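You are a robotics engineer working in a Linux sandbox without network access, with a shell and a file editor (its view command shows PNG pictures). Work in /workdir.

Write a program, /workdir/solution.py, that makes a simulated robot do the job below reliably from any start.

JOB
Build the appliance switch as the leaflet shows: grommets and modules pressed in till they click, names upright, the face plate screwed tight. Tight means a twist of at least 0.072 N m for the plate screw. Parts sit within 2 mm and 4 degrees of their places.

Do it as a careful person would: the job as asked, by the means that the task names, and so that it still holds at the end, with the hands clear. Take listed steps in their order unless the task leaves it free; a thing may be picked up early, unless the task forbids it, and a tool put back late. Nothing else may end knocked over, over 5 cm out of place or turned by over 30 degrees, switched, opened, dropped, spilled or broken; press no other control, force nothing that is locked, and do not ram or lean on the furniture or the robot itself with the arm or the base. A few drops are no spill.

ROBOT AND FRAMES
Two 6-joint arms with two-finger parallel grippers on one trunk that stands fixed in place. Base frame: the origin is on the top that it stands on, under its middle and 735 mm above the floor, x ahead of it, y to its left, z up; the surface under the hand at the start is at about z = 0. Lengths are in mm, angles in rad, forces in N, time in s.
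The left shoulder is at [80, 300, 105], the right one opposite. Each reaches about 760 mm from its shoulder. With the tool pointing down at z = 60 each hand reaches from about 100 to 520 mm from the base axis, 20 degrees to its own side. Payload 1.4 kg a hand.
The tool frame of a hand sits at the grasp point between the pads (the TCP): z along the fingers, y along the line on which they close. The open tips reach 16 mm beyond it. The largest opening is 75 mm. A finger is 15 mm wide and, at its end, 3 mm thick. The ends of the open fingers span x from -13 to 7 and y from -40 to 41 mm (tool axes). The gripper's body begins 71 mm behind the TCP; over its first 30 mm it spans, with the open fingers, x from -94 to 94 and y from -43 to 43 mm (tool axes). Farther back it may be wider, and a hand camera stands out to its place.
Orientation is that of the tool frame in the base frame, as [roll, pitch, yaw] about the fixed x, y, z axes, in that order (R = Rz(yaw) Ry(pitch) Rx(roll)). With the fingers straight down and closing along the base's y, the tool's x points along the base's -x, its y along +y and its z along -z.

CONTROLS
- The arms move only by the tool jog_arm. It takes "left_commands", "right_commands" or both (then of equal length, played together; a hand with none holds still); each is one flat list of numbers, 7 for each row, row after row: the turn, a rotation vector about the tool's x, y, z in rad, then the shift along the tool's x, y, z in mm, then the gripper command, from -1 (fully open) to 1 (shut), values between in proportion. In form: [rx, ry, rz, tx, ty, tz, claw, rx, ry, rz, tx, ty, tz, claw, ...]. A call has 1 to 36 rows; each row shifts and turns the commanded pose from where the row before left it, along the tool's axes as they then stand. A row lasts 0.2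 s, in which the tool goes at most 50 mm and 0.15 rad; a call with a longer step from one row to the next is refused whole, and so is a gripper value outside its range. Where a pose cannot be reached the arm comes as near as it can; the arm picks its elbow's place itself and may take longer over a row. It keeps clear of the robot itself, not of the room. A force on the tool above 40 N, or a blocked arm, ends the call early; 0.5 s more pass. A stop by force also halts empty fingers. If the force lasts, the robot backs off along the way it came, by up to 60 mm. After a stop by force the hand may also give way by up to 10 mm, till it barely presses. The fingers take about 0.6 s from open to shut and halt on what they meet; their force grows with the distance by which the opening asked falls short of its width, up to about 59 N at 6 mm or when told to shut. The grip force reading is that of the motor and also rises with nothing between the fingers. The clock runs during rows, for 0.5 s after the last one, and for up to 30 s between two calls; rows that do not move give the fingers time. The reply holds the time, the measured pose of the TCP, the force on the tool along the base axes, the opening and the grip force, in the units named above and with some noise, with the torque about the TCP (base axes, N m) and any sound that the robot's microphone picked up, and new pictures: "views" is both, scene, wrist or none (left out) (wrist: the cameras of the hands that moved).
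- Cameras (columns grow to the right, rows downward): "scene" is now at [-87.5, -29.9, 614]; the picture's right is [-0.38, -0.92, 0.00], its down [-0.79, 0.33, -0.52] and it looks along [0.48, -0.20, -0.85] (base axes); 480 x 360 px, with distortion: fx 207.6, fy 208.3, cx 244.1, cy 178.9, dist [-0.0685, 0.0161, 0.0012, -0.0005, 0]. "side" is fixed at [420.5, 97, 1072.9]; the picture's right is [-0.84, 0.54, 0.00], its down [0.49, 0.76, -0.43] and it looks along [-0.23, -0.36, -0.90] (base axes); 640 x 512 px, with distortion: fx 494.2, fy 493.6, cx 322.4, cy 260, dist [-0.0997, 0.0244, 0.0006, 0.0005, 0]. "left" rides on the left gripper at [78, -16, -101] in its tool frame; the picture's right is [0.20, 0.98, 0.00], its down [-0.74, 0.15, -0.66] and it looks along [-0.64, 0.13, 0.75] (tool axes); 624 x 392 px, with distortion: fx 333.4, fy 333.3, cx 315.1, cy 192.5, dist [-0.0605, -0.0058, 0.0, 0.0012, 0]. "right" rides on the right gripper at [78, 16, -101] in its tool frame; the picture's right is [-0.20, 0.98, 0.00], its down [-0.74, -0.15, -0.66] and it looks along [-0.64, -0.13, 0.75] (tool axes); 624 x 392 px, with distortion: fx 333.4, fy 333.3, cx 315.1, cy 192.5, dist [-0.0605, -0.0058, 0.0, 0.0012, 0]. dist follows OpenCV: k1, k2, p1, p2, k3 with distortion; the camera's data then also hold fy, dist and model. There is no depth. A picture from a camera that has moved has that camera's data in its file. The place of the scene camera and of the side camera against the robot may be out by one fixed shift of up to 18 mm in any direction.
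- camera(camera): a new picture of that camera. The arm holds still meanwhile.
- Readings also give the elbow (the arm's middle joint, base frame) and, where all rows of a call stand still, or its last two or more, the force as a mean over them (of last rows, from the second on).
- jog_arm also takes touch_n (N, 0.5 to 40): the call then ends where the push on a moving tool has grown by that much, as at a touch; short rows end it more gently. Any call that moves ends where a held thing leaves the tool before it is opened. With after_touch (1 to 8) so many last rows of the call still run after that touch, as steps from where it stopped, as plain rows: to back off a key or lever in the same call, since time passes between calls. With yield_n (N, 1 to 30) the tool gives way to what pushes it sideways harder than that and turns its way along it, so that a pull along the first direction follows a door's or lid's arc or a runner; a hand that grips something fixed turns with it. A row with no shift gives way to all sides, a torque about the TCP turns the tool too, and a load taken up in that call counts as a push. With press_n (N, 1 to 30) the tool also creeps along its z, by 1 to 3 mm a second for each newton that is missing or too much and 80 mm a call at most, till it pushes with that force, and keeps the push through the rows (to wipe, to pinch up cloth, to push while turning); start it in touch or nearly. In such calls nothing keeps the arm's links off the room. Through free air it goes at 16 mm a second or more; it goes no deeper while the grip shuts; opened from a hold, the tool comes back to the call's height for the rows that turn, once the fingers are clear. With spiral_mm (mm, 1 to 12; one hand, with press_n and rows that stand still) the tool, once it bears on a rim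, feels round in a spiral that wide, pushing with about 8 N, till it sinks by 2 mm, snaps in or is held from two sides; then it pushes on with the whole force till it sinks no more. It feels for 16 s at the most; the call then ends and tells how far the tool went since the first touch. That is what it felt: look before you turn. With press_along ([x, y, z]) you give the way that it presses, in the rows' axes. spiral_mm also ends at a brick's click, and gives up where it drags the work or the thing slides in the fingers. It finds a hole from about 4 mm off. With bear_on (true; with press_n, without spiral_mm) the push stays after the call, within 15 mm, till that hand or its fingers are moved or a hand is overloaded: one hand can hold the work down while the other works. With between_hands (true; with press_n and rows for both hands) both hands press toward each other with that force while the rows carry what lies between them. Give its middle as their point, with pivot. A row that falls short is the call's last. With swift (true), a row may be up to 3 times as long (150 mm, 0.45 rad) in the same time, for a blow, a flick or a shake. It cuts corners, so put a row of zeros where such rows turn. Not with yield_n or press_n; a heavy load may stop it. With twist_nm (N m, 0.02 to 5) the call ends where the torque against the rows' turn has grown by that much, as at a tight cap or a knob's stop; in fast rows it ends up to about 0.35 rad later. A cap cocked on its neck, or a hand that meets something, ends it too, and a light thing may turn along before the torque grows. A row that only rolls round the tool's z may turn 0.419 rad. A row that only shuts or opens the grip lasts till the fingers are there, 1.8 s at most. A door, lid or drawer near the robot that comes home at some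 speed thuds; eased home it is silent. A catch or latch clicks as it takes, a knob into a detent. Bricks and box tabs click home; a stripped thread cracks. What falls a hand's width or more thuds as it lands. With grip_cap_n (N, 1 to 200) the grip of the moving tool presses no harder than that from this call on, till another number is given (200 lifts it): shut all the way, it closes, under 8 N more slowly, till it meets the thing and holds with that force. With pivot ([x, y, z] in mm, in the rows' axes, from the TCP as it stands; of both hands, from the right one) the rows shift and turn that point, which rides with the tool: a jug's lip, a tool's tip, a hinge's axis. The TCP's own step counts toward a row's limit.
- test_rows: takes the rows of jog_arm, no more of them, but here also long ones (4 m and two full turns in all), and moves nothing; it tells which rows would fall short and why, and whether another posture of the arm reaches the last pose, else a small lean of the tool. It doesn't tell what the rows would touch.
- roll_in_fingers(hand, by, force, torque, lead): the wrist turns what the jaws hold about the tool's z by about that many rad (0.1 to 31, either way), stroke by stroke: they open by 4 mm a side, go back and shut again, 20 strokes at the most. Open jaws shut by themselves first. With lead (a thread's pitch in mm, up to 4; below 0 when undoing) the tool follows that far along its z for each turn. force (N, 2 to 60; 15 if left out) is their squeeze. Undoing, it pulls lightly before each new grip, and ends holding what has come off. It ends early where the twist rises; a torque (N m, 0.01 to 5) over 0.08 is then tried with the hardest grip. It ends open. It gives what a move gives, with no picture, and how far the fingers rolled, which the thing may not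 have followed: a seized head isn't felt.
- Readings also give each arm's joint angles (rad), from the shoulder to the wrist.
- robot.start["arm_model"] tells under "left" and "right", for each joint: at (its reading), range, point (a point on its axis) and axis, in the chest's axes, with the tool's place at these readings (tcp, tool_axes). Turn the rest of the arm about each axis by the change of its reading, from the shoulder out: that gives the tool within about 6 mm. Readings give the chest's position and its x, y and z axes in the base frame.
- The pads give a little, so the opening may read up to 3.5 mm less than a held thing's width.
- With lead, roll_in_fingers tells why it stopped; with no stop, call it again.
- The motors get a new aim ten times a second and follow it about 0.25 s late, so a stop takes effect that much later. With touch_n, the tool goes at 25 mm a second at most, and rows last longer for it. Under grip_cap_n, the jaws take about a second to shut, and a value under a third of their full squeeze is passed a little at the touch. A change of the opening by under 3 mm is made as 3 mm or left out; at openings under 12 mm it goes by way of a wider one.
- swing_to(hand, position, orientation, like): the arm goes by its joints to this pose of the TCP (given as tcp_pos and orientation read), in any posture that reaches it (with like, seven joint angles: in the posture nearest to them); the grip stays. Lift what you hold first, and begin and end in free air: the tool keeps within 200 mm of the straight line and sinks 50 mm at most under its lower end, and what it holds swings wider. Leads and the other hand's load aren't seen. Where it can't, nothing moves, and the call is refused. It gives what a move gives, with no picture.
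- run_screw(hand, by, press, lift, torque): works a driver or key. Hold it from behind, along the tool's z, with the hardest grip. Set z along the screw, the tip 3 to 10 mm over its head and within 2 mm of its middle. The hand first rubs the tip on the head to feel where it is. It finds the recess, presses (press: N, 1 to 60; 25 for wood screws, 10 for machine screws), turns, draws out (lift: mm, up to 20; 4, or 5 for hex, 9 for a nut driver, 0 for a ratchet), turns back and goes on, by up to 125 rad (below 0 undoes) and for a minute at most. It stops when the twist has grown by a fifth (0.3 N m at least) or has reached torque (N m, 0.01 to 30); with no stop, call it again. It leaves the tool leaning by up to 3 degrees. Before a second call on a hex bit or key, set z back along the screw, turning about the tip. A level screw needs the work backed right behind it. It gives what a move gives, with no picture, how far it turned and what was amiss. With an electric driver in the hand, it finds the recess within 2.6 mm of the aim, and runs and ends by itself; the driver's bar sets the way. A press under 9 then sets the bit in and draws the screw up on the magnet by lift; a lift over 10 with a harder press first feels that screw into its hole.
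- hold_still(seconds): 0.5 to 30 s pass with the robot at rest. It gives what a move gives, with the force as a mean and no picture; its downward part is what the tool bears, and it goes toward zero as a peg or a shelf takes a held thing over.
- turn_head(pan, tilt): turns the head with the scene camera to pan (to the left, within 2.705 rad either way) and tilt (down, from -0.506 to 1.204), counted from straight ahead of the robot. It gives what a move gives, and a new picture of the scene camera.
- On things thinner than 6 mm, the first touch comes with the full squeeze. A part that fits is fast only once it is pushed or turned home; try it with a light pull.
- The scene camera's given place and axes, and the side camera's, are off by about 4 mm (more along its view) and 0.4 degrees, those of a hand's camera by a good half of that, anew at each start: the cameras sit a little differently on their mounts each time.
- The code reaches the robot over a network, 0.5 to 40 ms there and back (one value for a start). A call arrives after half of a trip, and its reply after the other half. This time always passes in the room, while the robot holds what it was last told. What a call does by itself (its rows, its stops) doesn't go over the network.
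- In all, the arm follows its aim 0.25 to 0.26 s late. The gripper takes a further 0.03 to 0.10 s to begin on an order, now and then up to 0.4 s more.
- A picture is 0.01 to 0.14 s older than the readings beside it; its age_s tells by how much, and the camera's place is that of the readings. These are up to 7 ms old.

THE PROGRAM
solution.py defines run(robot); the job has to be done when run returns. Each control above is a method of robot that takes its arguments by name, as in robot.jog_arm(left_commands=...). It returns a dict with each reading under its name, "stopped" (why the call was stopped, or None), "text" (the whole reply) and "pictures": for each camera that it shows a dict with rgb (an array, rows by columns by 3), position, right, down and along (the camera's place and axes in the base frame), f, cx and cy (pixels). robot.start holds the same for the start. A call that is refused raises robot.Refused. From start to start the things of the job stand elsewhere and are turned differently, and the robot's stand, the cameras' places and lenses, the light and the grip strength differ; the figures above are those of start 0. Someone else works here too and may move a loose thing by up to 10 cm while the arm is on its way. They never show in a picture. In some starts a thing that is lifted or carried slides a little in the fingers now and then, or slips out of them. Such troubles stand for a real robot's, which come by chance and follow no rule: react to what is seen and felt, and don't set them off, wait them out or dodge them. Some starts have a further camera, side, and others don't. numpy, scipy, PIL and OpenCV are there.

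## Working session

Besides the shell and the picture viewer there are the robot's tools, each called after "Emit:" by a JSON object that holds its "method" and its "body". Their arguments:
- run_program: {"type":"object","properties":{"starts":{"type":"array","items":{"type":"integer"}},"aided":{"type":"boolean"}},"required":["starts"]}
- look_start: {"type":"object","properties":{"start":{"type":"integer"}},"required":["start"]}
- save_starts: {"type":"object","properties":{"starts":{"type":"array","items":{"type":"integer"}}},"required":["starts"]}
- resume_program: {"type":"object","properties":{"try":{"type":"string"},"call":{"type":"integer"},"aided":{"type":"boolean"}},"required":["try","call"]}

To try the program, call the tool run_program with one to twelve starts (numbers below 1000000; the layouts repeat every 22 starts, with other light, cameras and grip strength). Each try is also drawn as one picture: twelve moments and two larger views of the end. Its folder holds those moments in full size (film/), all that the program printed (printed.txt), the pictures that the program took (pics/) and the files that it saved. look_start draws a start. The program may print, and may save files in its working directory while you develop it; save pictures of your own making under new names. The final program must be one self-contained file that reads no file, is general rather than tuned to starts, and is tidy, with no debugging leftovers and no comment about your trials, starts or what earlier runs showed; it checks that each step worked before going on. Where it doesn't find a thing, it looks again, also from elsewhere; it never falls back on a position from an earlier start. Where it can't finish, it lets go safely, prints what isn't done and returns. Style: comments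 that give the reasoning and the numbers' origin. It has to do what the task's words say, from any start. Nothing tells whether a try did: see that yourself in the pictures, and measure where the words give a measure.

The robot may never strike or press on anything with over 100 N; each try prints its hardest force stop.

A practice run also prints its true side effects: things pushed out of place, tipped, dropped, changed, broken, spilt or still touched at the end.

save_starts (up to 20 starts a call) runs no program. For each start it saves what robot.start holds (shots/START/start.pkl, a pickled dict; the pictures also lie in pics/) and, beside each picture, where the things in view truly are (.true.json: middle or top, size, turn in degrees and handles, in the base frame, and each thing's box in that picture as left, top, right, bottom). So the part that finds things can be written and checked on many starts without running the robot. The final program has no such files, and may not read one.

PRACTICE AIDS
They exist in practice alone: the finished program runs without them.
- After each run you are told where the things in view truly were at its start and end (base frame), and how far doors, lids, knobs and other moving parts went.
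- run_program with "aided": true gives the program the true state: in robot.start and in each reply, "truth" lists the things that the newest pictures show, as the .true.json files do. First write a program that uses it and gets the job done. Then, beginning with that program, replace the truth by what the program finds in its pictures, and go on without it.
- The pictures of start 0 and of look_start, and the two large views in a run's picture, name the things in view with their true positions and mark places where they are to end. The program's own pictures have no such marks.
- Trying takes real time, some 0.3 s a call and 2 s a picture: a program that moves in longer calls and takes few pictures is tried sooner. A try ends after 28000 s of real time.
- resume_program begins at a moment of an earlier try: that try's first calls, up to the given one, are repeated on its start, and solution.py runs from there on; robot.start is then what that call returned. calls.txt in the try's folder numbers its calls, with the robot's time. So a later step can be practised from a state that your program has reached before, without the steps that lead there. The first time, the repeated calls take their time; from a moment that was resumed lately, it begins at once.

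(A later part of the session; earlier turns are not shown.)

Emit:
{"method": "run_program", "body": {"starts": [108,109,110,111,112,113,114,115,116,117,118,119]}}

```text
start 108: the program ran to its end; ended at 2043 s after 1014 calls; force stops 1, the hardest at 61 N; side effects: none; picture: runs/044_start108/film.png
truly, at the start (base frame, mm): grid yoke middle [175.0, -88.0, 22.0], turned -90.0 degrees; grid yoke middle [253.0, -89.0, 22.0], turned -90.0 degrees; face plate middle [380.0, -90.0, 22.0], turned -90.0 degrees; cable grommet middle [429.0, -449.0, 8.0], turned -112.0 degrees; cable grommet middle [425.0, -506.0, 8.0], turned -115.0 degrees; oven switch module middle [187.0, -419.0, 17.0], turned -90.0 degrees; hob switch module middle [182.0, -543.0, 17.0], turned -102.0 degrees; hood switch module middle [302.0, -652.0, 17.0], turned -104.0 degrees; boiling tap switch module middle [233.0, -470.0, 17.0], turned -90.0 degrees; fridge switch module middle [143.0, -593.0, 17.0], turned -107.0 degrees; freezer switch module middle [308.0, -516.0, 17.0], turned -104.0 degrees; dishwasher switch module middle [117.0, -418.0, 17.0], turned -105.0 degrees; wine cooler switch module middle [305.0, -440.0, 17.0], turned -94.0 degrees; leg socket middle [356.0, 243.0, 28.0], turned -90.0 degrees; levelling foot middle [465.0, 243.0, 21.0], turned -90.0 degrees; socket block middle [310.0, 243.0, 9.0], turned -90.0 degrees
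truly, at the end (base frame, mm): grid yoke middle [322.0, -292.0, 52.0], turned -90.0 degrees; grid yoke middle [385.0, -292.0, 52.0], turned -90.0 degrees; face plate middle [353.0, -292.0, 64.0], turned -90.0 degrees; cable grommet middle [366.0, -264.0, 23.0], turned -173.0 degrees; cable grommet middle [365.0, -320.0, 23.0], turned 6.0 degrees; oven switch module middle [385.0, -252.0, 56.0], turned -90.0 degrees; hob switch module middle [385.0, -279.0, 56.0], turned -91.0 degrees; hood switch module middle [385.0, -306.0, 56.0], turned -90.0 degrees; boiling tap switch module middle [385.0, -333.0, 56.0], turned -90.0 degrees; fridge switch module middle [322.0, -252.0, 56.0], turned -91.0 degrees; freezer switch module middle [322.0, -279.0, 55.0], turned -91.0 degrees; dishwasher switch module middle [321.0, -306.0, 56.0], turned -91.0 degrees; wine cooler switch module middle [321.0, -333.0, 56.0], turned -90.0 degrees; leg socket middle [356.0, 243.0, 28.0], turned -90.0 degrees; levelling foot middle [465.0, 243.0, 21.0], turned -90.0 degrees; socket block middle [310.0, 243.0, 9.0], turned -90.0 degrees
truly, parts that move: way bar (green end pushed in: it drives in; red: o slides from -5 (shut) to 5 (open) mm: 5 at the start, 5 to 5 on the way, 5 at the end; electric cross screwdriver shaft turns from 0 (shut) to 360 (open) degrees: -0 at the start, -0 to -0 on the way, -0 at the end
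right grommet: the grommet is not where it was seen
freezer module: the module is not where it was seen
left screw: stopped in row 1 (right hand): the force on the tool passed its limit at 61 N (the readings are from after the stop); the commanded pose is now the measured one
right screw: the fingers shut to 0.0 mm, which is no screw's head
The switch is built.

start 109: the program ran to its end; ended at 1872 s after 911 calls; force stops 0; side effects: none; picture: runs/044_start109/film.png
truly, at the start (base frame, mm): grid yoke middle [128.0, -94.0, 22.0], turned -87.0 degrees; grid yoke middle [206.0, -90.0, 22.0], turned -87.0 degrees; face plate middle [333.0, -83.0, 22.0], turned -87.0 degrees; cable grommet middle [415.0, -440.0, 8.0], turned -94.0 degrees; cable grommet middle [420.0, -524.0, 8.0], turned -67.0 degrees; oven switch module middle [339.0, -512.0, 17.0], turned -87.0 degrees; hob switch module middle [157.0, -478.0, 17.0], turned -86.0 degrees; hood switch module middle [341.0, -658.0, 17.0], turned -100.0 degrees; boiling tap switch module middle [163.0, -405.0, 17.0], turned -68.0 degrees; fridge switch module middle [190.0, -560.0, 17.0], turned -107.0 degrees; freezer switch module middle [273.0, -575.0, 17.0], turned -103.0 degrees; dishwasher switch module middle [244.0, -473.0, 17.0], turned -58.0 degrees; wine cooler switch module middle [335.0, -463.0, 17.0], turned -80.0 degrees; leg socket middle [356.0, 243.0, 28.0], turned -90.0 degrees; levelling foot middle [465.0, 243.0, 21.0], turned -90.0 degrees; socket block middle [310.0, 243.0, 9.0], turned -90.0 degrees
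truly, at the end (base frame, mm): grid yoke middle [321.0, -294.0, 52.0], turned -90.0 degrees; grid yoke middle [386.0, -294.0, 52.0], turned -90.0 degrees; face plate middle [354.0, -294.0, 64.0], turned -90.0 degrees; cable grommet middle [366.0, -266.0, 23.0], turned -154.0 degrees; cable grommet middle [366.0, -322.0, 23.0], turned 51.0 degrees; oven switch module middle [386.0, -254.0, 56.0], turned -90.0 degrees; hob switch module middle [386.0, -281.0, 56.0], turned -91.0 degrees; hood switch module middle [386.0, -308.0, 56.0], turned -91.0 degrees; boiling tap switch module middle [385.0, -335.0, 55.0], turned -90.0 degrees; fridge switch module middle [321.0, -254.0, 56.0], turned -91.0 degrees; freezer switch module middle [321.0, -281.0, 56.0], turned -90.0 degrees; dishwasher switch module middle [321.0, -308.0, 56.0], turned -91.0 degrees; wine cooler switch module middle [321.0, -335.0, 56.0], turned -90.0 degrees; leg socket middle [356.0, 243.0, 28.0], turned -90.0 degrees; levelling foot middle [465.0, 243.0, 21.0], turned -90.0 degrees; socket block middle [310.0, 243.0, 9.0], turned -90.0 degrees
truly, parts that move: way bar (green end pushed in: it drives in; red: o slides from -5 (shut) to 5 (open) mm: 5 at the start, 5 to 5 on the way, 5 at the end; electric cross screwdriver shaft turns from 0 (shut) to 360 (open) degrees: -0 at the start, -0 to -0 on the way, -0 at the end
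The switch is built.

start 110: the program ran to its end; ended at 2246 s after 1114 calls; force stops 1, the hardest at 40 N; side effects: none; picture: runs/044_start110/film.png
truly, at the start (base frame, mm): grid yoke middle [147.0, -56.0, 22.0], turned -100.0 degrees; grid yoke middle [224.0, -70.0, 22.0], turned -100.0 degrees; face plate middle [349.0, -92.0, 22.0], turned -100.0 degrees; cable grommet middle [335.0, -464.0, 8.0], turned -77.0 degrees; cable grommet middle [274.0, -518.0, 8.0], turned -63.0 degrees; oven switch module middle [326.0, -525.0, 17.0], turned -88.0 degrees; hob switch module middle [182.0, -574.0, 17.0], turned -104.0 degrees; hood switch module middle [322.0, -610.0, 17.0], turned -99.0 degrees; boiling tap switch module middle [181.0, -350.0, 17.0], turned -89.0 degrees; fridge switch module middle [234.0, -668.0, 17.0], turned -106.0 degrees; freezer switch module middle [253.0, -584.0, 17.0], turned -104.0 degrees; dishwasher switch module middle [178.0, -419.0, 17.0], turned -100.0 degrees; wine cooler switch module middle [255.0, -462.0, 17.0], turned -103.0 degrees; leg socket middle [356.0, 243.0, 28.0], turned -90.0 degrees; levelling foot middle [465.0, 243.0, 21.0], turned -90.0 degrees; socket block middle [310.0, 243.0, 9.0], turned -90.0 degrees
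truly, at the end (base frame, mm): grid yoke middle [322.0, -294.0, 52.0], turned -90.0 degrees; grid yoke middle [385.0, -294.0, 52.0], turned -90.0 degrees; face plate middle [354.0, -294.0, 64.0], turned -90.0 degrees; cable grommet middle [366.0, -266.0, 23.0], turned -137.0 degrees; cable grommet middle [366.0, -322.0, 23.0], turned 56.0 degrees; oven switch module middle [386.0, -254.0, 56.0], turned -91.0 degrees; hob switch module middle [385.0, -281.0, 56.0], turned -90.0 degrees; hood switch module middle [386.0, -308.0, 56.0], turned -90.0 degrees; boiling tap switch module middle [385.0, -335.0, 55.0], turned -90.0 degrees; fridge switch module middle [322.0, -254.0, 56.0], turned -91.0 degrees; freezer switch module middle [322.0, -281.0, 55.0], turned -91.0 degrees; dishwasher switch module middle [322.0, -308.0, 56.0], turned -91.0 degrees; wine cooler switch module middle [322.0, -335.0, 55.0], turned -91.0 degrees; leg socket middle [356.0, 243.0, 28.0], turned -90.0 degrees; levelling foot middle [465.0, 243.0, 21.0], turned -90.0 degrees; socket block middle [310.0, 243.0, 9.0], turned -90.0 degrees
truly, parts that move: way bar (green end pushed in: it drives in; red: o slides from -5 (shut) to 5 (open) mm: 5 at the start, 5 to 5 on the way, 5 at the end; electric cross screwdriver shaft turns from 0 (shut) to 360 (open) degrees: -0 at the start, -0 to -0 on the way, -0 at the end
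oven module: the module is not where it was seen
left screw: stopped in row 6 (right hand): the force on the tool passed its limit at 40 N (the readings are from after the stop); the commanded pose is now the measured one
right screw: the fingers shut to 0.0 mm, which is no screw's head
The switch is built.

start 111: the program ran to its end; ended at 2146 s after 1030 calls; force stops 1, the hardest at 40 N; side effects: none; picture: runs/044_start111/film.png
truly, at the start (base frame, mm): grid yoke middle [234.0, -94.0, 22.0], turned -91.0 degrees; grid yoke middle [312.0, -96.0, 22.0], turned -91.0 degrees; face plate middle [439.0, -99.0, 22.0], turned -91.0 degrees; cable grommet middle [363.0, -447.0, 8.0], turned -115.0 degrees; cable grommet middle [390.0, -538.0, 8.0], turned -60.0 degrees; oven switch module middle [304.0, -522.0, 17.0], turned -82.0 degrees; hob switch module middle [170.0, -509.0, 17.0], turned -85.0 degrees; hood switch module middle [340.0, -665.0, 17.0], turned -89.0 degrees; boiling tap switch module middle [193.0, -451.0, 17.0], turned -56.0 degrees; fridge switch module middle [112.0, -559.0, 17.0], turned -108.0 degrees; freezer switch module middle [325.0, -614.0, 17.0], turned -70.0 degrees; dishwasher switch module middle [243.0, -533.0, 17.0], turned -92.0 degrees; wine cooler switch module middle [272.0, -456.0, 17.0], turned -85.0 degrees; leg socket middle [356.0, 243.0, 28.0], turned -90.0 degrees; levelling foot middle [465.0, 243.0, 21.0], turned -90.0 degrees; socket block middle [310.0, 243.0, 9.0], turned -90.0 degrees
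truly, at the end (base frame, mm): grid yoke middle [322.0, -294.0, 52.0], turned -90.0 degrees; grid yoke middle [387.0, -294.0, 52.0], turned -90.0 degrees; face plate middle [354.0, -294.0, 64.0], turned -90.0 degrees; cable grommet middle [366.0, -266.0, 23.0], turned -175.0 degrees; cable grommet middle [366.0, -322.0, 23.0], turned 45.0 degrees; oven switch module middle [386.0, -253.0, 56.0], turned -90.0 degrees; hob switch module middle [387.0, -280.0, 56.0], turned -90.0 degrees; hood switch module middle [387.0, -307.0, 56.0], turned -90.0 degrees; boiling tap switch module middle [387.0, -334.0, 56.0], turned -90.0 degrees; fridge switch module middle [322.0, -253.0, 56.0], turned -90.0 degrees; freezer switch module middle [322.0, -280.0, 56.0], turned -91.0 degrees; dishwasher switch module middle [322.0, -307.0, 56.0], turned -91.0 degrees; wine cooler switch module middle [323.0, -334.0, 55.0], turned -91.0 degrees; leg socket middle [356.0, 243.0, 28.0], turned -90.0 degrees; levelling foot middle [465.0, 243.0, 21.0], turned -90.0 degrees; socket block middle [310.0, 243.0, 9.0], turned -90.0 degrees
truly, parts that move: way bar (green end pushed in: it drives in; red: o slides from -5 (shut) to 5 (open) mm: 5 at the start, 5 to 5 on the way, 5 at the end; electric cross screwdriver shaft turns from 0 (shut) to 360 (open) degrees: -0 at the start, -0 to -0 on the way, -0 at the end
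right grommet: the grommet is not where it was seen
right grommet: the grommet is not where it was seen
right screw: stopped in row 5 (right hand): the force on the tool passed its limit at 40 N (the readings are from after the stop); the commanded pose is now the measured one
The switch is built.

start 112: the program ran to its end; ended at 1940 s after 921 calls; force stops 0; side effects: none; picture: runs/044_start112/film.png
truly, at the start (base frame, mm): grid yoke middle [231.0, -61.0, 22.0], turned -95.0 degrees; grid yoke middle [309.0, -68.0, 22.0], turned -95.0 degrees; face plate middle [435.0, -80.0, 22.0], turned -95.0 degrees; cable grommet middle [355.0, -454.0, 8.0], turned -118.0 degrees; cable grommet middle [367.0, -529.0, 8.0], turned -89.0 degrees; oven switch module middle [299.0, -499.0, 17.0], turned -99.0 degrees; hob switch module middle [178.0, -482.0, 17.0], turned -104.0 degrees; hood switch module middle [368.0, -639.0, 17.0], turned -69.0 degrees; boiling tap switch module middle [192.0, -431.0, 17.0], turned -118.0 degrees; fridge switch module middle [193.0, -596.0, 17.0], turned -104.0 degrees; freezer switch module middle [259.0, -594.0, 17.0], turned -90.0 degrees; dishwasher switch module middle [237.0, -515.0, 17.0], turned -95.0 degrees; wine cooler switch module middle [297.0, -453.0, 17.0], turned -85.0 degrees; leg socket middle [356.0, 243.0, 28.0], turned -90.0 degrees; levelling foot middle [465.0, 243.0, 21.0], turned -90.0 degrees; socket block middle [310.0, 243.0, 9.0], turned -90.0 degrees
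truly, at the end (base frame, mm): grid yoke middle [323.0, -294.0, 52.0], turned -90.0 degrees; grid yoke middle [387.0, -294.0, 52.0], turned -90.0 degrees; face plate middle [354.0, -294.0, 64.0], turned -90.0 degrees; cable grommet middle [367.0, -267.0, 23.0], turned -178.0 degrees; cable grommet middle [366.0, -323.0, 23.0], turned 92.0 degrees; oven switch module middle [387.0, -254.0, 56.0], turned -90.0 degrees; hob switch module middle [387.0, -281.0, 56.0], turned -90.0 degrees; hood switch module middle [387.0, -308.0, 56.0], turned -90.0 degrees; boiling tap switch module middle [387.0, -335.0, 55.0], turned -90.0 degrees; fridge switch module middle [323.0, -254.0, 56.0], turned -91.0 degrees; freezer switch module middle [323.0, -281.0, 56.0], turned -91.0 degrees; dishwasher switch module middle [323.0, -308.0, 56.0], turned -91.0 degrees; wine cooler switch module middle [323.0, -335.0, 56.0], turned -90.0 degrees; leg socket middle [356.0, 243.0, 28.0], turned -90.0 degrees; levelling foot middle [465.0, 243.0, 21.0], turned -90.0 degrees; socket block middle [310.0, 243.0, 9.0], turned -90.0 degrees
truly, parts that move: way bar (green end pushed in: it drives in; red: o slides from -5 (shut) to 5 (open) mm: 5 at the start, 5 to 5 on the way, 5 at the end; electric cross screwdriver shaft turns from 0 (shut) to 360 (open) degrees: -0 at the start, -0 to -0 on the way, -0 at the end
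The switch is built.

start 113: the program ran to its end; ended at 1821 s after 927 calls; force stops 0; side effects: none; picture: runs/044_start113/film.png
truly, at the start (base frame, mm): grid yoke middle [191.0, -59.0, 22.0], turned -93.0 degrees; grid yoke middle [269.0, -62.0, 22.0], turned -93.0 degrees; face plate middle [396.0, -68.0, 22.0], turned -93.0 degrees; cable grommet middle [372.0, -468.0, 8.0], turned -104.0 degrees; cable grommet middle [320.0, -558.0, 8.0], turned -120.0 degrees; oven switch module middle [313.0, -498.0, 17.0], turned -99.0 degrees; hob switch module middle [175.0, -574.0, 17.0], turned -96.0 degrees; hood switch module middle [390.0, -597.0, 17.0], turned -104.0 degrees; boiling tap switch module middle [196.0, -400.0, 17.0], turned -58.0 degrees; fridge switch module middle [254.0, -661.0, 17.0], turned -87.0 degrees; freezer switch module middle [204.0, -453.0, 17.0], turned -106.0 degrees; dishwasher switch module middle [172.0, -513.0, 17.0], turned -125.0 degrees; wine cooler switch module middle [318.0, -447.0, 17.0], turned -78.0 degrees; leg socket middle [356.0, 243.0, 28.0], turned -90.0 degrees; levelling foot middle [465.0, 243.0, 21.0], turned -90.0 degrees; socket block middle [310.0, 243.0, 9.0], turned -90.0 degrees
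truly, at the end (base frame, mm): grid yoke middle [322.0, -294.0, 52.0], turned -90.0 degrees; grid yoke middle [386.0, -294.0, 52.0], turned -90.0 degrees; face plate middle [355.0, -294.0, 64.0], turned -90.0 degrees; cable grommet middle [366.0, -266.0, 23.0], turned -164.0 degrees; cable grommet middle [366.0, -322.0, 23.0], turned 31.0 degrees; oven switch module middle [386.0, -254.0, 56.0], turned -90.0 degrees; hob switch module middle [386.0, -281.0, 56.0], turned -90.0 degrees; hood switch module middle [386.0, -308.0, 55.0], turned -90.0 degrees; boiling tap switch module middle [386.0, -335.0, 55.0], turned -90.0 degrees; fridge switch module middle [322.0, -254.0, 55.0], turned -90.0 degrees; freezer switch module middle [322.0, -281.0, 55.0], turned -90.0 degrees; dishwasher switch module middle [322.0, -308.0, 56.0], turned -90.0 degrees; wine cooler switch module middle [322.0, -335.0, 55.0], turned -90.0 degrees; leg socket middle [356.0, 243.0, 28.0], turned -90.0 degrees; levelling foot middle [465.0, 243.0, 21.0], turned -90.0 degrees; socket block middle [310.0, 243.0, 9.0], turned -90.0 degrees
The switch is built.

start 114: the program ran to its end; ended at 1529 s after 851 calls; force stops 0; side effects: none; picture: runs/044_start114/film.png
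truly, at the start (base frame, mm): grid yoke middle [157.0, -119.0, 22.0], turned -82.0 degrees; grid yoke middle [234.0, -109.0, 22.0], turned -82.0 degrees; face plate middle [360.0, -91.0, 22.0], turned -82.0 degrees; cable grommet middle [390.0, -454.0, 8.0], turned -69.0 degrees; cable grommet middle [379.0, -519.0, 8.0], turned -90.0 degrees; oven switch module middle [329.0, -518.0, 17.0], turned -103.0 degrees; hob switch module middle [154.0, -497.0, 17.0], turned -74.0 degrees; hood switch module middle [398.0, -641.0, 17.0], turned -88.0 degrees; boiling tap switch module middle [189.0, -418.0, 17.0], turned -124.0 degrees; fridge switch module middle [242.0, -577.0, 17.0], turned -85.0 degrees; freezer switch module middle [358.0, -586.0, 17.0], turned -66.0 degrees; dishwasher switch module middle [250.0, -451.0, 17.0], turned -87.0 degrees; wine cooler switch module middle [322.0, -449.0, 17.0], turned -100.0 degrees; leg socket middle [356.0, 243.0, 28.0], turned -90.0 degrees; levelling foot middle [465.0, 243.0, 21.0], turned -90.0 degrees; socket block middle [310.0, 243.0, 9.0], turned -90.0 degrees
truly, at the end (base frame, mm): grid yoke middle [321.0, -298.0, 52.0], turned -90.0 degrees; grid yoke middle [385.0, -298.0, 52.0], turned -90.0 degrees; face plate middle [353.0, -299.0, 64.0], turned -90.0 degrees; cable grommet middle [365.0, -270.0, 23.0], turned -129.0 degrees; cable grommet middle [365.0, -327.0, 24.0], turned 38.0 degrees; oven switch module middle [385.0, -258.0, 56.0], turned -90.0 degrees; hob switch module middle [385.0, -285.0, 55.0], turned -90.0 degrees; hood switch module middle [385.0, -312.0, 56.0], turned -91.0 degrees; boiling tap switch module middle [385.0, -339.0, 56.0], turned -90.0 degrees; fridge switch module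 middle [321.0, -258.0, 56.0], turned -90.0 degrees; freezer switch module middle [321.0, -285.0, 56.0], turned -90.0 degrees; dishwasher switch module middle [321.0, -312.0, 56.0], turned -91.0 degrees; wine cooler switch module middle [321.0, -339.0, 56.0], turned -90.0 degrees; leg socket middle [356.0, 243.0, 28.0], turned -90.0 degrees; levelling foot middle [465.0, 243.0, 21.0], turned -90.0 degrees; socket block middle [310.0, 243.0, 9.0], turned -90.0 degrees
truly, parts that move: way bar (green end pushed in: it drives in; red: o slides from -5 (shut) to 5 (open) mm: 5 at the start, 5 to 5 on the way, 5 at the end; electric cross screwdriver shaft turns from 0 (shut) to 360 (open) degrees: -0 at the start, -0 to -0 on the way, -0 at the end
left screw: the hand has been pushed off the screw
right screw: the box was not where it had been
right screw: the fingers shut to 0.0 mm, which is no screw's head
right screw: the fingers shut to 0.0 mm, which is no screw's head
right screw: the fingers shut to 0.0 mm, which is no screw's head
right screw: the fingers shut to 0.0 mm, which is no screw's head
right screw: the fingers shut to 0.0 mm, which is no screw's head
Stopped: the twist was not reached at the right screw. Not done: tightening.

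start 115: the program ran to its end; ended at 1985 s after 971 calls; force stops 0; side effects: none; picture: runs/044_start115/film.png
truly, at the start (base frame, mm): grid yoke middle [165.0, -57.0, 22.0], turned -98.0 degrees; grid yoke middle [242.0, -69.0, 22.0], turned -98.0 degrees; face plate middle [368.0, -87.0, 22.0], turned -98.0 degrees; cable grommet middle [353.0, -442.0, 8.0], turned -98.0 degrees; cable grommet middle [398.0, -478.0, 8.0], turned -100.0 degrees; oven switch module middle [339.0, -499.0, 17.0], turned -96.0 degrees; hob switch module middle [142.0, -494.0, 17.0], turned -90.0 degrees; hood switch module middle [360.0, -675.0, 17.0], turned -99.0 degrees; boiling tap switch module middle [169.0, -426.0, 17.0], turned -109.0 degrees; fridge switch module middle [302.0, -640.0, 17.0], turned -98.0 degrees; freezer switch module middle [317.0, -578.0, 17.0], turned -75.0 degrees; dishwasher switch module middle [252.0, -548.0, 17.0], turned -69.0 degrees; wine cooler switch module middle [293.0, -448.0, 17.0], turned -78.0 degrees; leg socket middle [356.0, 243.0, 28.0], turned -90.0 degrees; levelling foot middle [465.0, 243.0, 21.0], turned -90.0 degrees; socket block middle [310.0, 243.0, 9.0], turned -90.0 degrees
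truly, at the end (base frame, mm): grid yoke middle [323.0, -288.0, 52.0], turned -90.0 degrees; grid yoke middle [386.0, -288.0, 52.0], turned -90.0 degrees; face plate middle [355.0, -287.0, 64.0], turned -90.0 degrees; cable grommet middle [367.0, -260.0, 23.0], turned -158.0 degrees; cable grommet middle [367.0, -316.0, 23.0], turned 19.0 degrees; oven switch module middle [386.0, -248.0, 56.0], turned -90.0 degrees; hob switch module middle [386.0, -275.0, 55.0], turned -90.0 degrees; hood switch module middle [386.0, -302.0, 55.0], turned -90.0 degrees; boiling tap switch module middle [387.0, -329.0, 56.0], turned -90.0 degrees; fridge switch module middle [323.0, -248.0, 56.0], turned -89.0 degrees; freezer switch module middle [323.0, -275.0, 55.0], turned -90.0 degrees; dishwasher switch module middle [323.0, -302.0, 56.0], turned -91.0 degrees; wine cooler switch module middle [323.0, -329.0, 56.0], turned -89.0 degrees; leg socket middle [356.0, 243.0, 28.0], turned -90.0 degrees; levelling foot middle [465.0, 243.0, 21.0], turned -90.0 degrees; socket block middle [310.0, 243.0, 9.0], turned -90.0 degrees
truly, parts that move: way bar (green end pushed in: it drives in; red: o slides from -5 (shut) to 5 (open) mm: 5 at the start, 5 to 5 on the way, 5 at the end
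The switch is built.

start 116: the program ran to its end; ended at 2355 s after 1133 calls; force stops 0; side effects: none; picture: runs/044_start116/film.png
truly, at the start (base frame, mm): grid yoke middle [171.0, -64.0, 22.0], turned -93.0 degrees; grid yoke middle [249.0, -69.0, 22.0], turned -93.0 degrees; face plate middle [375.0, -76.0, 22.0], turned -93.0 degrees; cable grommet middle [402.0, -461.0, 8.0], turned -79.0 degrees; cable grommet middle [384.0, -511.0, 8.0], turned -84.0 degrees; oven switch module middle [386.0, -557.0, 17.0], turned -97.0 degrees; hob switch module middle [121.0, -514.0, 17.0], turned -119.0 degrees; hood switch module middle [211.0, -569.0, 17.0], turned -60.0 degrees; boiling tap switch module middle [163.0, -352.0, 17.0], turned -59.0 degrees; fridge switch module middle [153.0, -590.0, 17.0], turned -91.0 degrees; freezer switch module middle [319.0, -599.0, 17.0], turned -96.0 degrees; dishwasher switch module middle [304.0, -505.0, 17.0], turned -109.0 degrees; wine cooler switch module middle [327.0, -456.0, 17.0], turned -103.0 degrees; leg socket middle [356.0, 243.0, 28.0], turned -90.0 degrees; levelling foot middle [465.0, 243.0, 21.0], turned -90.0 degrees; socket block middle [310.0, 243.0, 9.0], turned -90.0 degrees
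truly, at the end (base frame, mm): grid yoke middle [323.0, -294.0, 52.0], turned -90.0 degrees; grid yoke middle [387.0, -294.0, 52.0], turned -90.0 degrees; face plate middle [354.0, -294.0, 64.0], turned -90.0 degrees; cable grommet middle [366.0, -266.0, 23.0], turned -138.0 degrees; cable grommet middle [366.0, -322.0, 23.0], turned 7.0 degrees; oven switch module middle [387.0, -254.0, 56.0], turned -90.0 degrees; hob switch module middle [387.0, -281.0, 56.0], turned -90.0 degrees; hood switch module middle [386.0, -308.0, 55.0], turned -91.0 degrees; boiling tap switch module middle [386.0, -335.0, 55.0], turned -90.0 degrees; fridge switch module middle [323.0, -253.0, 56.0], turned -91.0 degrees; freezer switch module middle [323.0, -280.0, 56.0], turned -90.0 degrees; dishwasher switch module middle [323.0, -307.0, 56.0], turned -90.0 degrees; wine cooler switch module middle [322.0, -334.0, 55.0], turned -90.0 degrees; leg socket middle [356.0, 243.0, 28.0], turned -90.0 degrees; levelling foot middle [465.0, 243.0, 21.0], turned -90.0 degrees; socket block middle [310.0, 243.0, 9.0], turned -90.0 degrees
truly, parts that move: way bar (green end pushed in: it drives in; red: o slides from -5 (shut) to 5 (open) mm: 5 at the start, 5 to 5 on the way, 5 at the end; electric cross screwdriver shaft turns from 0 (shut) to 360 (open) degrees: -0 at the start, -0 to -0 on the way, -0 at the end
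left screw: it keeps standing on the rim
The switch is built.

start 117: the program ran to its end; ended at 2277 s after 1066 calls; force stops 0; side effects: none; picture: runs/044_start117/film.png
truly, at the start (base frame, mm): grid yoke middle [178.0, -97.0, 22.0], turned -87.0 degrees; grid yoke middle [255.0, -92.0, 22.0], turned -87.0 degrees; face plate middle [382.0, -85.0, 22.0], turned -87.0 degrees; cable grommet middle [398.0, -461.0, 8.0], turned -95.0 degrees; cable grommet middle [390.0, -513.0, 8.0], turned -90.0 degrees; oven switch module middle [341.0, -517.0, 17.0], turned -95.0 degrees; hob switch module middle [213.0, -575.0, 17.0], turned -91.0 degrees; hood switch module middle [378.0, -608.0, 17.0], turned -68.0 degrees; boiling tap switch module middle [186.0, -368.0, 17.0], turned -83.0 degrees; fridge switch module middle [272.0, -643.0, 17.0], turned -129.0 degrees; freezer switch module middle [312.0, -590.0, 17.0], turned -95.0 degrees; dishwasher switch module middle [185.0, -501.0, 17.0], turned -100.0 degrees; wine cooler switch module middle [293.0, -457.0, 17.0], turned -73.0 degrees; leg socket middle [356.0, 243.0, 28.0], turned -90.0 degrees; levelling foot middle [465.0, 243.0, 21.0], turned -90.0 degrees; socket block middle [310.0, 243.0, 9.0], turned -90.0 degrees
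truly, at the end (base frame, mm): grid yoke middle [323.0, -300.0, 52.0], turned -90.0 degrees; grid yoke middle [387.0, -300.0, 52.0], turned -90.0 degrees; face plate middle [355.0, -300.0, 64.0], turned -90.0 degrees; cable grommet middle [367.0, -328.0, 23.0], turned 30.0 degrees; cable grommet middle [367.0, -272.0, 23.0], turned 150.0 degrees; oven switch module middle [387.0, -260.0, 56.0], turned -90.0 degrees; hob switch module middle [387.0, -287.0, 55.0], turned -90.0 degrees; hood switch module middle [387.0, -314.0, 55.0], turned -90.0 degrees; boiling tap switch module middle [387.0, -341.0, 55.0], turned -90.0 degrees; fridge switch module middle [323.0, -260.0, 56.0], turned -90.0 degrees; freezer switch module middle [323.0, -287.0, 55.0], turned -90.0 degrees; dishwasher switch module middle [323.0, -314.0, 55.0], turned -90.0 degrees; wine cooler switch module middle [323.0, -341.0, 56.0], turned -90.0 degrees; leg socket middle [356.0, 243.0, 28.0], turned -90.0 degrees; levelling foot middle [465.0, 243.0, 21.0], turned -90.0 degrees; socket block middle [310.0, 243.0, 9.0], turned -90.0 degrees
truly, parts that move: way bar (green end pushed in: it drives in; red: o slides from -5 (shut) to 5 (open) mm: 5 at the start, 5 to 5 on the way, 5 at the end; electric cross screwdriver shaft turns from 0 (shut) to 360 (open) degrees: -0 at the start, -0 to -0 on the way, -0 at the end
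left grommet: the grommet is not where it was seen
right screw: the box was not where it had been
The switch is built.

start 118: the program ran to its end; ended at 2527 s after 1189 calls; force stops 0; side effects: none; picture: runs/044_start118/film.png
truly, at the start (base frame, mm): grid yoke middle [214.0, -59.0, 22.0], turned -98.0 degrees; grid yoke middle [291.0, -69.0, 22.0], turned -98.0 degrees; face plate middle [417.0, -86.0, 22.0], turned -98.0 degrees; cable grommet middle [408.0, -469.0, 8.0], turned -92.0 degrees; cable grommet middle [408.0, -520.0, 8.0], turned -114.0 degrees; oven switch module middle [342.0, -519.0, 17.0], turned -84.0 degrees; hob switch module middle [252.0, -569.0, 17.0], turned -63.0 degrees; hood switch module middle [353.0, -667.0, 17.0], turned -121.0 degrees; boiling tap switch module middle [159.0, -365.0, 17.0], turned -84.0 degrees; fridge switch module middle [143.0, -602.0, 17.0], turned -75.0 degrees; freezer switch module middle [399.0, -580.0, 17.0], turned -96.0 degrees; dishwasher switch module middle [179.0, -505.0, 17.0], turned -68.0 degrees; wine cooler switch module middle [297.0, -466.0, 17.0], turned -111.0 degrees; plate screw middle [475.0, -546.0, 21.0], turned -72.0 degrees; leg socket middle [356.0, 243.0, 28.0], turned -90.0 degrees; levelling foot middle [465.0, 243.0, 21.0], turned -90.0 degrees
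truly, at the end (base frame, mm): grid yoke middle [320.0, -293.0, 52.0], turned -92.0 degrees; grid yoke middle [384.0, -295.0, 52.0], turned -92.0 degrees; face plate middle [351.0, -295.0, 64.0], turned -92.0 degrees; cable grommet middle [364.0, -267.0, 23.0], turned -155.0 degrees; cable grommet middle [362.0, -323.0, 23.0], turned 5.0 degrees; oven switch module middle [385.0, -255.0, 56.0], turned -92.0 degrees; hob switch module middle [384.0, -282.0, 56.0], turned -93.0 degrees; hood switch module middle [383.0, -309.0, 55.0], turned -92.0 degrees; boiling tap switch module middle [382.0, -336.0, 56.0], turned -92.0 degrees; fridge switch module middle [321.0, -253.0, 56.0], turned -93.0 degrees; freezer switch module middle [320.0, -280.0, 56.0], turned -92.0 degrees; dishwasher switch module middle [319.0, -307.0, 56.0], turned -92.0 degrees; wine cooler switch module middle [318.0, -334.0, 56.0], turned -92.0 degrees; leg socket middle [356.0, 243.0, 28.0], turned -90.0 degrees; levelling foot middle [465.0, 243.0, 21.0], turned -90.0 degrees; socket block middle [310.0, 243.0, 9.0], turned -90.0 degrees
truly, parts that move: way bar (green end pushed in: it drives in; red: o slides from -5 (shut) to 5 (open) mm: 5 at the start, 5 to 5 on the way, 5 at the end
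tap module: the module is not where it was seen
left screw: it keeps standing on the rim
right screw: it keeps standing on the rim
right screw: the hand has been pushed off the screw
The switch is built.

start 119: the program ran to its end; ended at 1908 s after 933 calls; force stops 0; side effects: none; picture: runs/044_start119/film.png
truly, at the start (base frame, mm): grid yoke middle [187.0, -91.0, 22.0], turned -85.0 degrees; grid yoke middle [265.0, -85.0, 22.0], turned -85.0 degrees; face plate middle [392.0, -75.0, 22.0], turned -85.0 degrees; cable grommet middle [398.0, -441.0, 8.0], turned -86.0 degrees; cable grommet middle [385.0, -495.0, 8.0], turned -86.0 degrees; oven switch module middle [328.0, -517.0, 17.0], turned -104.0 degrees; hob switch module middle [182.0, -582.0, 17.0], turned -113.0 degrees; hood switch module middle [306.0, -639.0, 17.0], turned -106.0 degrees; boiling tap switch module middle [141.0, -389.0, 17.0], turned -84.0 degrees; fridge switch module middle [225.0, -637.0, 17.0], turned -122.0 degrees; freezer switch module middle [295.0, -584.0, 17.0], turned -61.0 degrees; dishwasher switch module middle [176.0, -463.0, 17.0], turned -112.0 degrees; wine cooler switch module middle [278.0, -462.0, 17.0], turned -85.0 degrees; leg socket middle [356.0, 243.0, 28.0], turned -90.0 degrees; levelling foot middle [465.0, 243.0, 21.0], turned -90.0 degrees; socket block middle [310.0, 243.0, 9.0], turned -90.0 degrees
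truly, at the end (base frame, mm): grid yoke middle [321.0, -294.0, 52.0], turned -90.0 degrees; grid yoke middle [386.0, -294.0, 52.0], turned -90.0 degrees; face plate middle [353.0, -294.0, 64.0], turned -90.0 degrees; cable grommet middle [365.0, -266.0, 23.0], turned -144.0 degrees; cable grommet middle [366.0, -322.0, 23.0], turned 36.0 degrees; oven switch module middle [385.0, -253.0, 56.0], turned -90.0 degrees; hob switch module middle [386.0, -280.0, 56.0], turned -90.0 degrees; hood switch module middle [386.0, -307.0, 56.0], turned -91.0 degrees; boiling tap switch module middle [385.0, -334.0, 56.0], turned -90.0 degrees; fridge switch module middle [321.0, -253.0, 56.0], turned -90.0 degrees; freezer switch module middle [321.0, -280.0, 56.0], turned -91.0 degrees; dishwasher switch module middle [322.0, -307.0, 56.0], turned -90.0 degrees; wine cooler switch module middle [322.0, -334.0, 55.0], turned -90.0 degrees; leg socket middle [356.0, 243.0, 28.0], turned -90.0 degrees; levelling foot middle [465.0, 243.0, 21.0], turned -90.0 degrees; socket block middle [310.0, 243.0, 9.0], turned -90.0 degrees
truly, parts that move: way bar (green end pushed in: it drives in; red: o slides from -5 (shut) to 5 (open) mm: 5 at the start, 5 to 5 on the way, 5 at the end; electric cross screwdriver shaft turns from 0 (shut) to 360 (open) degrees: -0 at the start, -0 to -0 on the way, -0 at the end
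The switch is built.
```

```bash
cd /workdir; ls runs/044_start114 runs/044_start114/film; ls runs/044_start114/pics | tail -12; tail -150 runs/044_start114/calls.txt | cut -c1-200
```

```text
runs/044_start114:
calls.txt
film
film.png
pics
printed.txt
solution.py

runs/044_start114/film:
00_0s.png
01_48s.png
02_103s.png
03_149s.png
04_242s.png
05_340s.png
06_531s.png
07_726s.png
08_897s.png
09_1061s.png
10_1315s.png
11_1529s.png
850_right.json
850_right.png
853_right.json
853_right.png
864_right.json
864_right.png
874_right.json
874_right.png
886_right.json
886_right.png
897_right.json
897_right.png
702 1162.2 s jog_arm
703 1163.1 s jog_arm
704 1176.7 s jog_arm
705 1177.6 s jog_arm
706 1178.3 s swing_to
707 1186.1 s jog_arm
708 1188.0 s jog_arm
709 1189.2 s jog_arm
710 1190.1 s jog_arm
711 1191.4 s jog_arm
712 1205.8 s jog_arm
713 1206.7 s jog_arm
714 1207.4 s swing_to
715 1215.2 s jog_arm
716 1217.1 s jog_arm
717 1218.2 s jog_arm
718 1219.2 s jog_arm
719 1220.1 s jog_arm
720 1233.6 s jog_arm
721 1234.5 s jog_arm
722 1235.3 s swing_to
723 1243.0 s jog_arm
724 1245.0 s jog_arm
725 1246.1 s jog_arm
726 1247.0 s jog_arm
727 1248.0 s jog_arm
728 1248.9 s jog_arm
729 1262.4 s jog_arm
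730 1263.4 s jog_arm
731 1264.1 s swing_to
732 1271.9 s jog_arm
733 1273.8 s jog_arm
734 1275.0 s jog_arm
735 1276.0 s jog_arm
736 1288.7 s jog_arm
737 1289.7 s jog_arm
738 1290.4 s swing_to
739 1298.1 s jog_arm
740 1300.1 s jog_arm
741 1301.2 s jog_arm
742 1302.1 s jog_arm
743 1303.0 s jog_arm
744 1315.4 s jog_arm
745 1316.3 s jog_arm
746 1317.0 s swing_to
747 1324.8 s jog_arm
748 1326.8 s jog_arm
749 1327.9 s jog_arm
750 1328.8 s jog_arm
751 1341.2 s jog_arm
752 1342.1 s jog_arm
753 1343.2 s jog_arm
754 1344.0 s jog_arm
755 1344.7 s swing_to
756 1348.6 s jog_arm
757 1348.6 s camera
758 1353.0 s swing_to
759 1359.2 s jog_arm
760 1360.3 s jog_arm
761 1361.2 s jog_arm
762 1362.2 s jog_arm
763 1370.8 s jog_arm
764 1371.7 s jog_arm
765 1372.5 s swing_to
766 1379.4 s jog_arm
767 1380.5 s jog_arm
768 1381.5 s jog_arm
769 1382.7 s jog_arm
770 1383.6 s jog_arm
771 1384.3 s swing_to
772 1387.2 s jog_arm
773 1388.2 s jog_arm
774 1389.1 s jog_arm
775 1390.0 s jog_arm
776 1390.9 s jog_arm
777 1391.9 s jog_arm
778 1392.8 s jog_arm
779 1397.5 s jog_arm
780 1398.5 s jog_arm
781 1399.6 s jog_arm
782 1400.5 s jog_arm
783 1401.2 s swing_to
784 1403.0 s jog_arm
785 1403.0 s camera
786 1407.7 s jog_arm
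787 1408.6 s jog_arm
788 1409.3 s swing_to
789 1411.7 s jog_arm
790 1411.7 s camera
791 1414.5 s swing_to
792 1416.4 s jog_arm
793 1416.4 s camera
794 1421.0 s swing_to
795 1427.1 s jog_arm
796 1428.1 s jog_arm
797 1429.0 s jog_arm
798 1429.9 s jog_arm
799 1430.8 s jog_arm
800 1432.0 s jog_arm
801 1432.9 s jog_arm
802 1433.6 s swing_to
803 1437.6 s jog_arm
804 1437.6 s camera
805 1442.3 s swing_to
806 1448.5 s jog_arm
807 1449.4 s jog_arm
808 1450.3 s jog_arm
809 1451.3 s jog_arm
810 1452.4 s jog_arm
811 1453.3 s jog_arm
812 1454.1 s swing_to
813 1458.0 s jog_arm
814 1458.0 s camera
815 1462.6 s swing_to
816 1468.7 s jog_arm
817 1469.7 s jog_arm
818 1470.6 s jog_arm
819 1471.5 s jog_arm
820 1472.5 s jog_arm
821 1473.6 s jog_arm
822 1474.5 s jog_arm
823 1475.2 s swing_to
824 1479.2 s jog_arm
825 1479.2 s camera
826 1483.8 s swing_to
827 1489.9 s jog_arm
828 1490.8 s jog_arm
829 1491.8 s jog_arm
830 1492.7 s jog_arm
831 1493.6 s jog_arm
832 1494.8 s jog_arm
833 1495.7 s jog_arm
834 1496.4 s swing_to
835 1500.3 s jog_arm
836 1500.4 s camera
837 1504.9 s swing_to
838 1511.0 s jog_arm
839 1511.9 s jog_arm
840 1512.9 s jog_arm
841 1513.8 s jog_arm
842 1514.7 s jog_arm
843 1515.7 s jog_arm
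844 1516.6 s jog_arm
845 1517.5 s jog_arm
846 1518.6 s jog_arm
847 1519.6 s jog_arm
848 1520.3 s swing_to
849 1521.0 s swing_to
850 1521.7 s swing_to
851 1528.9 s jog_arm
```

View /workdir/runs/044_start114/film.png

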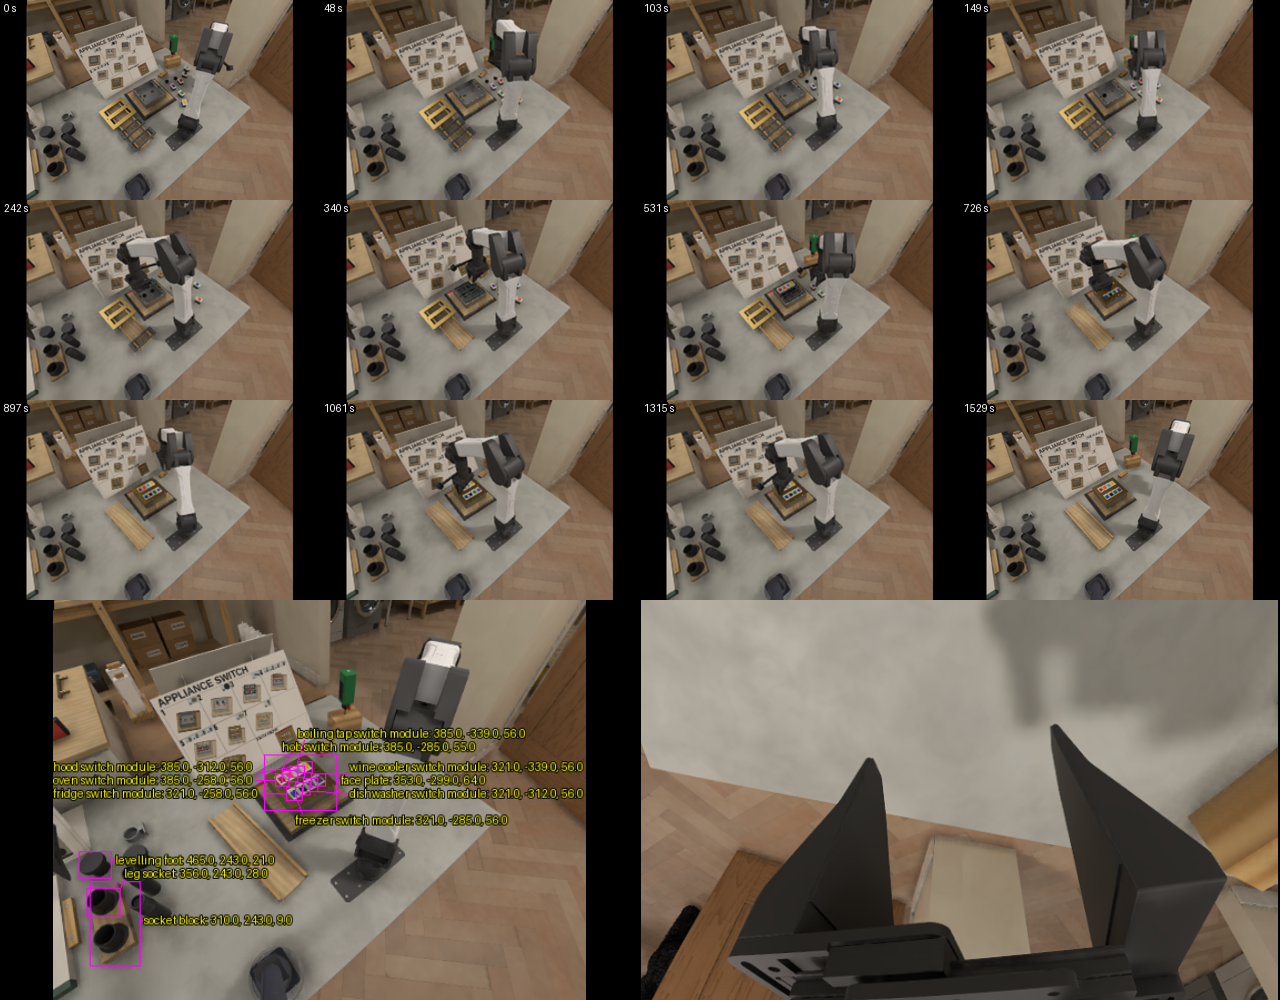

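```bash
cd /workdir && md5sum solution.py && cat src/*.py | md5sum && ls && ls runs | tail -20 && ls runs/044_start114 | head -20 && ls runs/044_start114/pics | tail -40
```

```text
74fa9fb45200f99807b00a489df42405  solution.py
74fa9fb45200f99807b00a489df42405  -
D1.pkl
an1.py
an2.py
an3.py
an4.py
an5.py
an6.py
an7.py
an8.py
ba0.py
boxfit.py
cal0.pkl
col.pkl
crop.py
dev.py
dev2.py
dev3.py
dev4.py
dev5.py
dev6.py
ed.py
ex1.py
ex10.py
ex11.py
ex2.py
ex3.py
ex4.py
ex5.py
ex6.py
ex7.py
ex8.py
ex9.py
ex_lib.py
excal.py
flex.pkl
geo.py
grom.pkl
held.pkl
kin.py
lib.py
mk.sh
mont.py
o1.txt
o2.txt
pics
runs
sh.py
shots
solution.py
src
src_024
src_028
src_031
src_036
src_039
start0
summ.py
t1.py
t10.py
t11.py
t12.py
t13.py
t14.py
t15.py
t16.py
t17.py
t18.py
t19.py
t2.py
t20.py
t21.py
t22.py
t23.py
t3.py
t30.py
t31.py
t32.py
t33.py
t34.py
t35.py
t36.py
t37.py
t38.py
t39.py
t4.py
t40.py
t41.py
t42.py
t43.py
t44.py
t45.py
t46.py
t47.py
t48.py
t49.py
t5.py
t50.py
t51.py
t52.py
t6.py
t60.py
t61.py
t62.py
t63.py
t64.py
t65.py
t66.py
t67.py
t68.py
t69.py
t7.py
t70.py
t71.py
t72.py
t8.py
t80.py
t81.py
t82.py
t83.py
t84.py
t85.py
t86.py
t87.py
t9.py
v
vis0.py
039_start96
039_start97
039_start98
039_start99
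040_start97
041_start100
042_start93
043_start107
044_start108
044_start109
044_start110
044_start111
044_start112
044_start113
044_start114
044_start115
044_start116
044_start117
044_start118
044_start119
calls.txt
film
film.png
pics
printed.txt
solution.py
633_right.json
633_right.png
635_right.json
635_right.png
640_right.json
640_right.png
646_right.json
646_right.png
648_right.json
648_right.png
650_right.json
650_right.png
655_right.json
655_right.png
661_right.json
661_right.png
666_right.json
666_right.png
669_right.json
669_right.png
671_right.json
671_right.png
678_right.json
678_right.png
816_right.json
816_right.png
845_right.json
845_right.png
850_right.json
850_right.png
853_right.json
853_right.png
864_right.json
864_right.png
874_right.json
874_right.png
886_right.json
886_right.png
897_right.json
897_right.png
```

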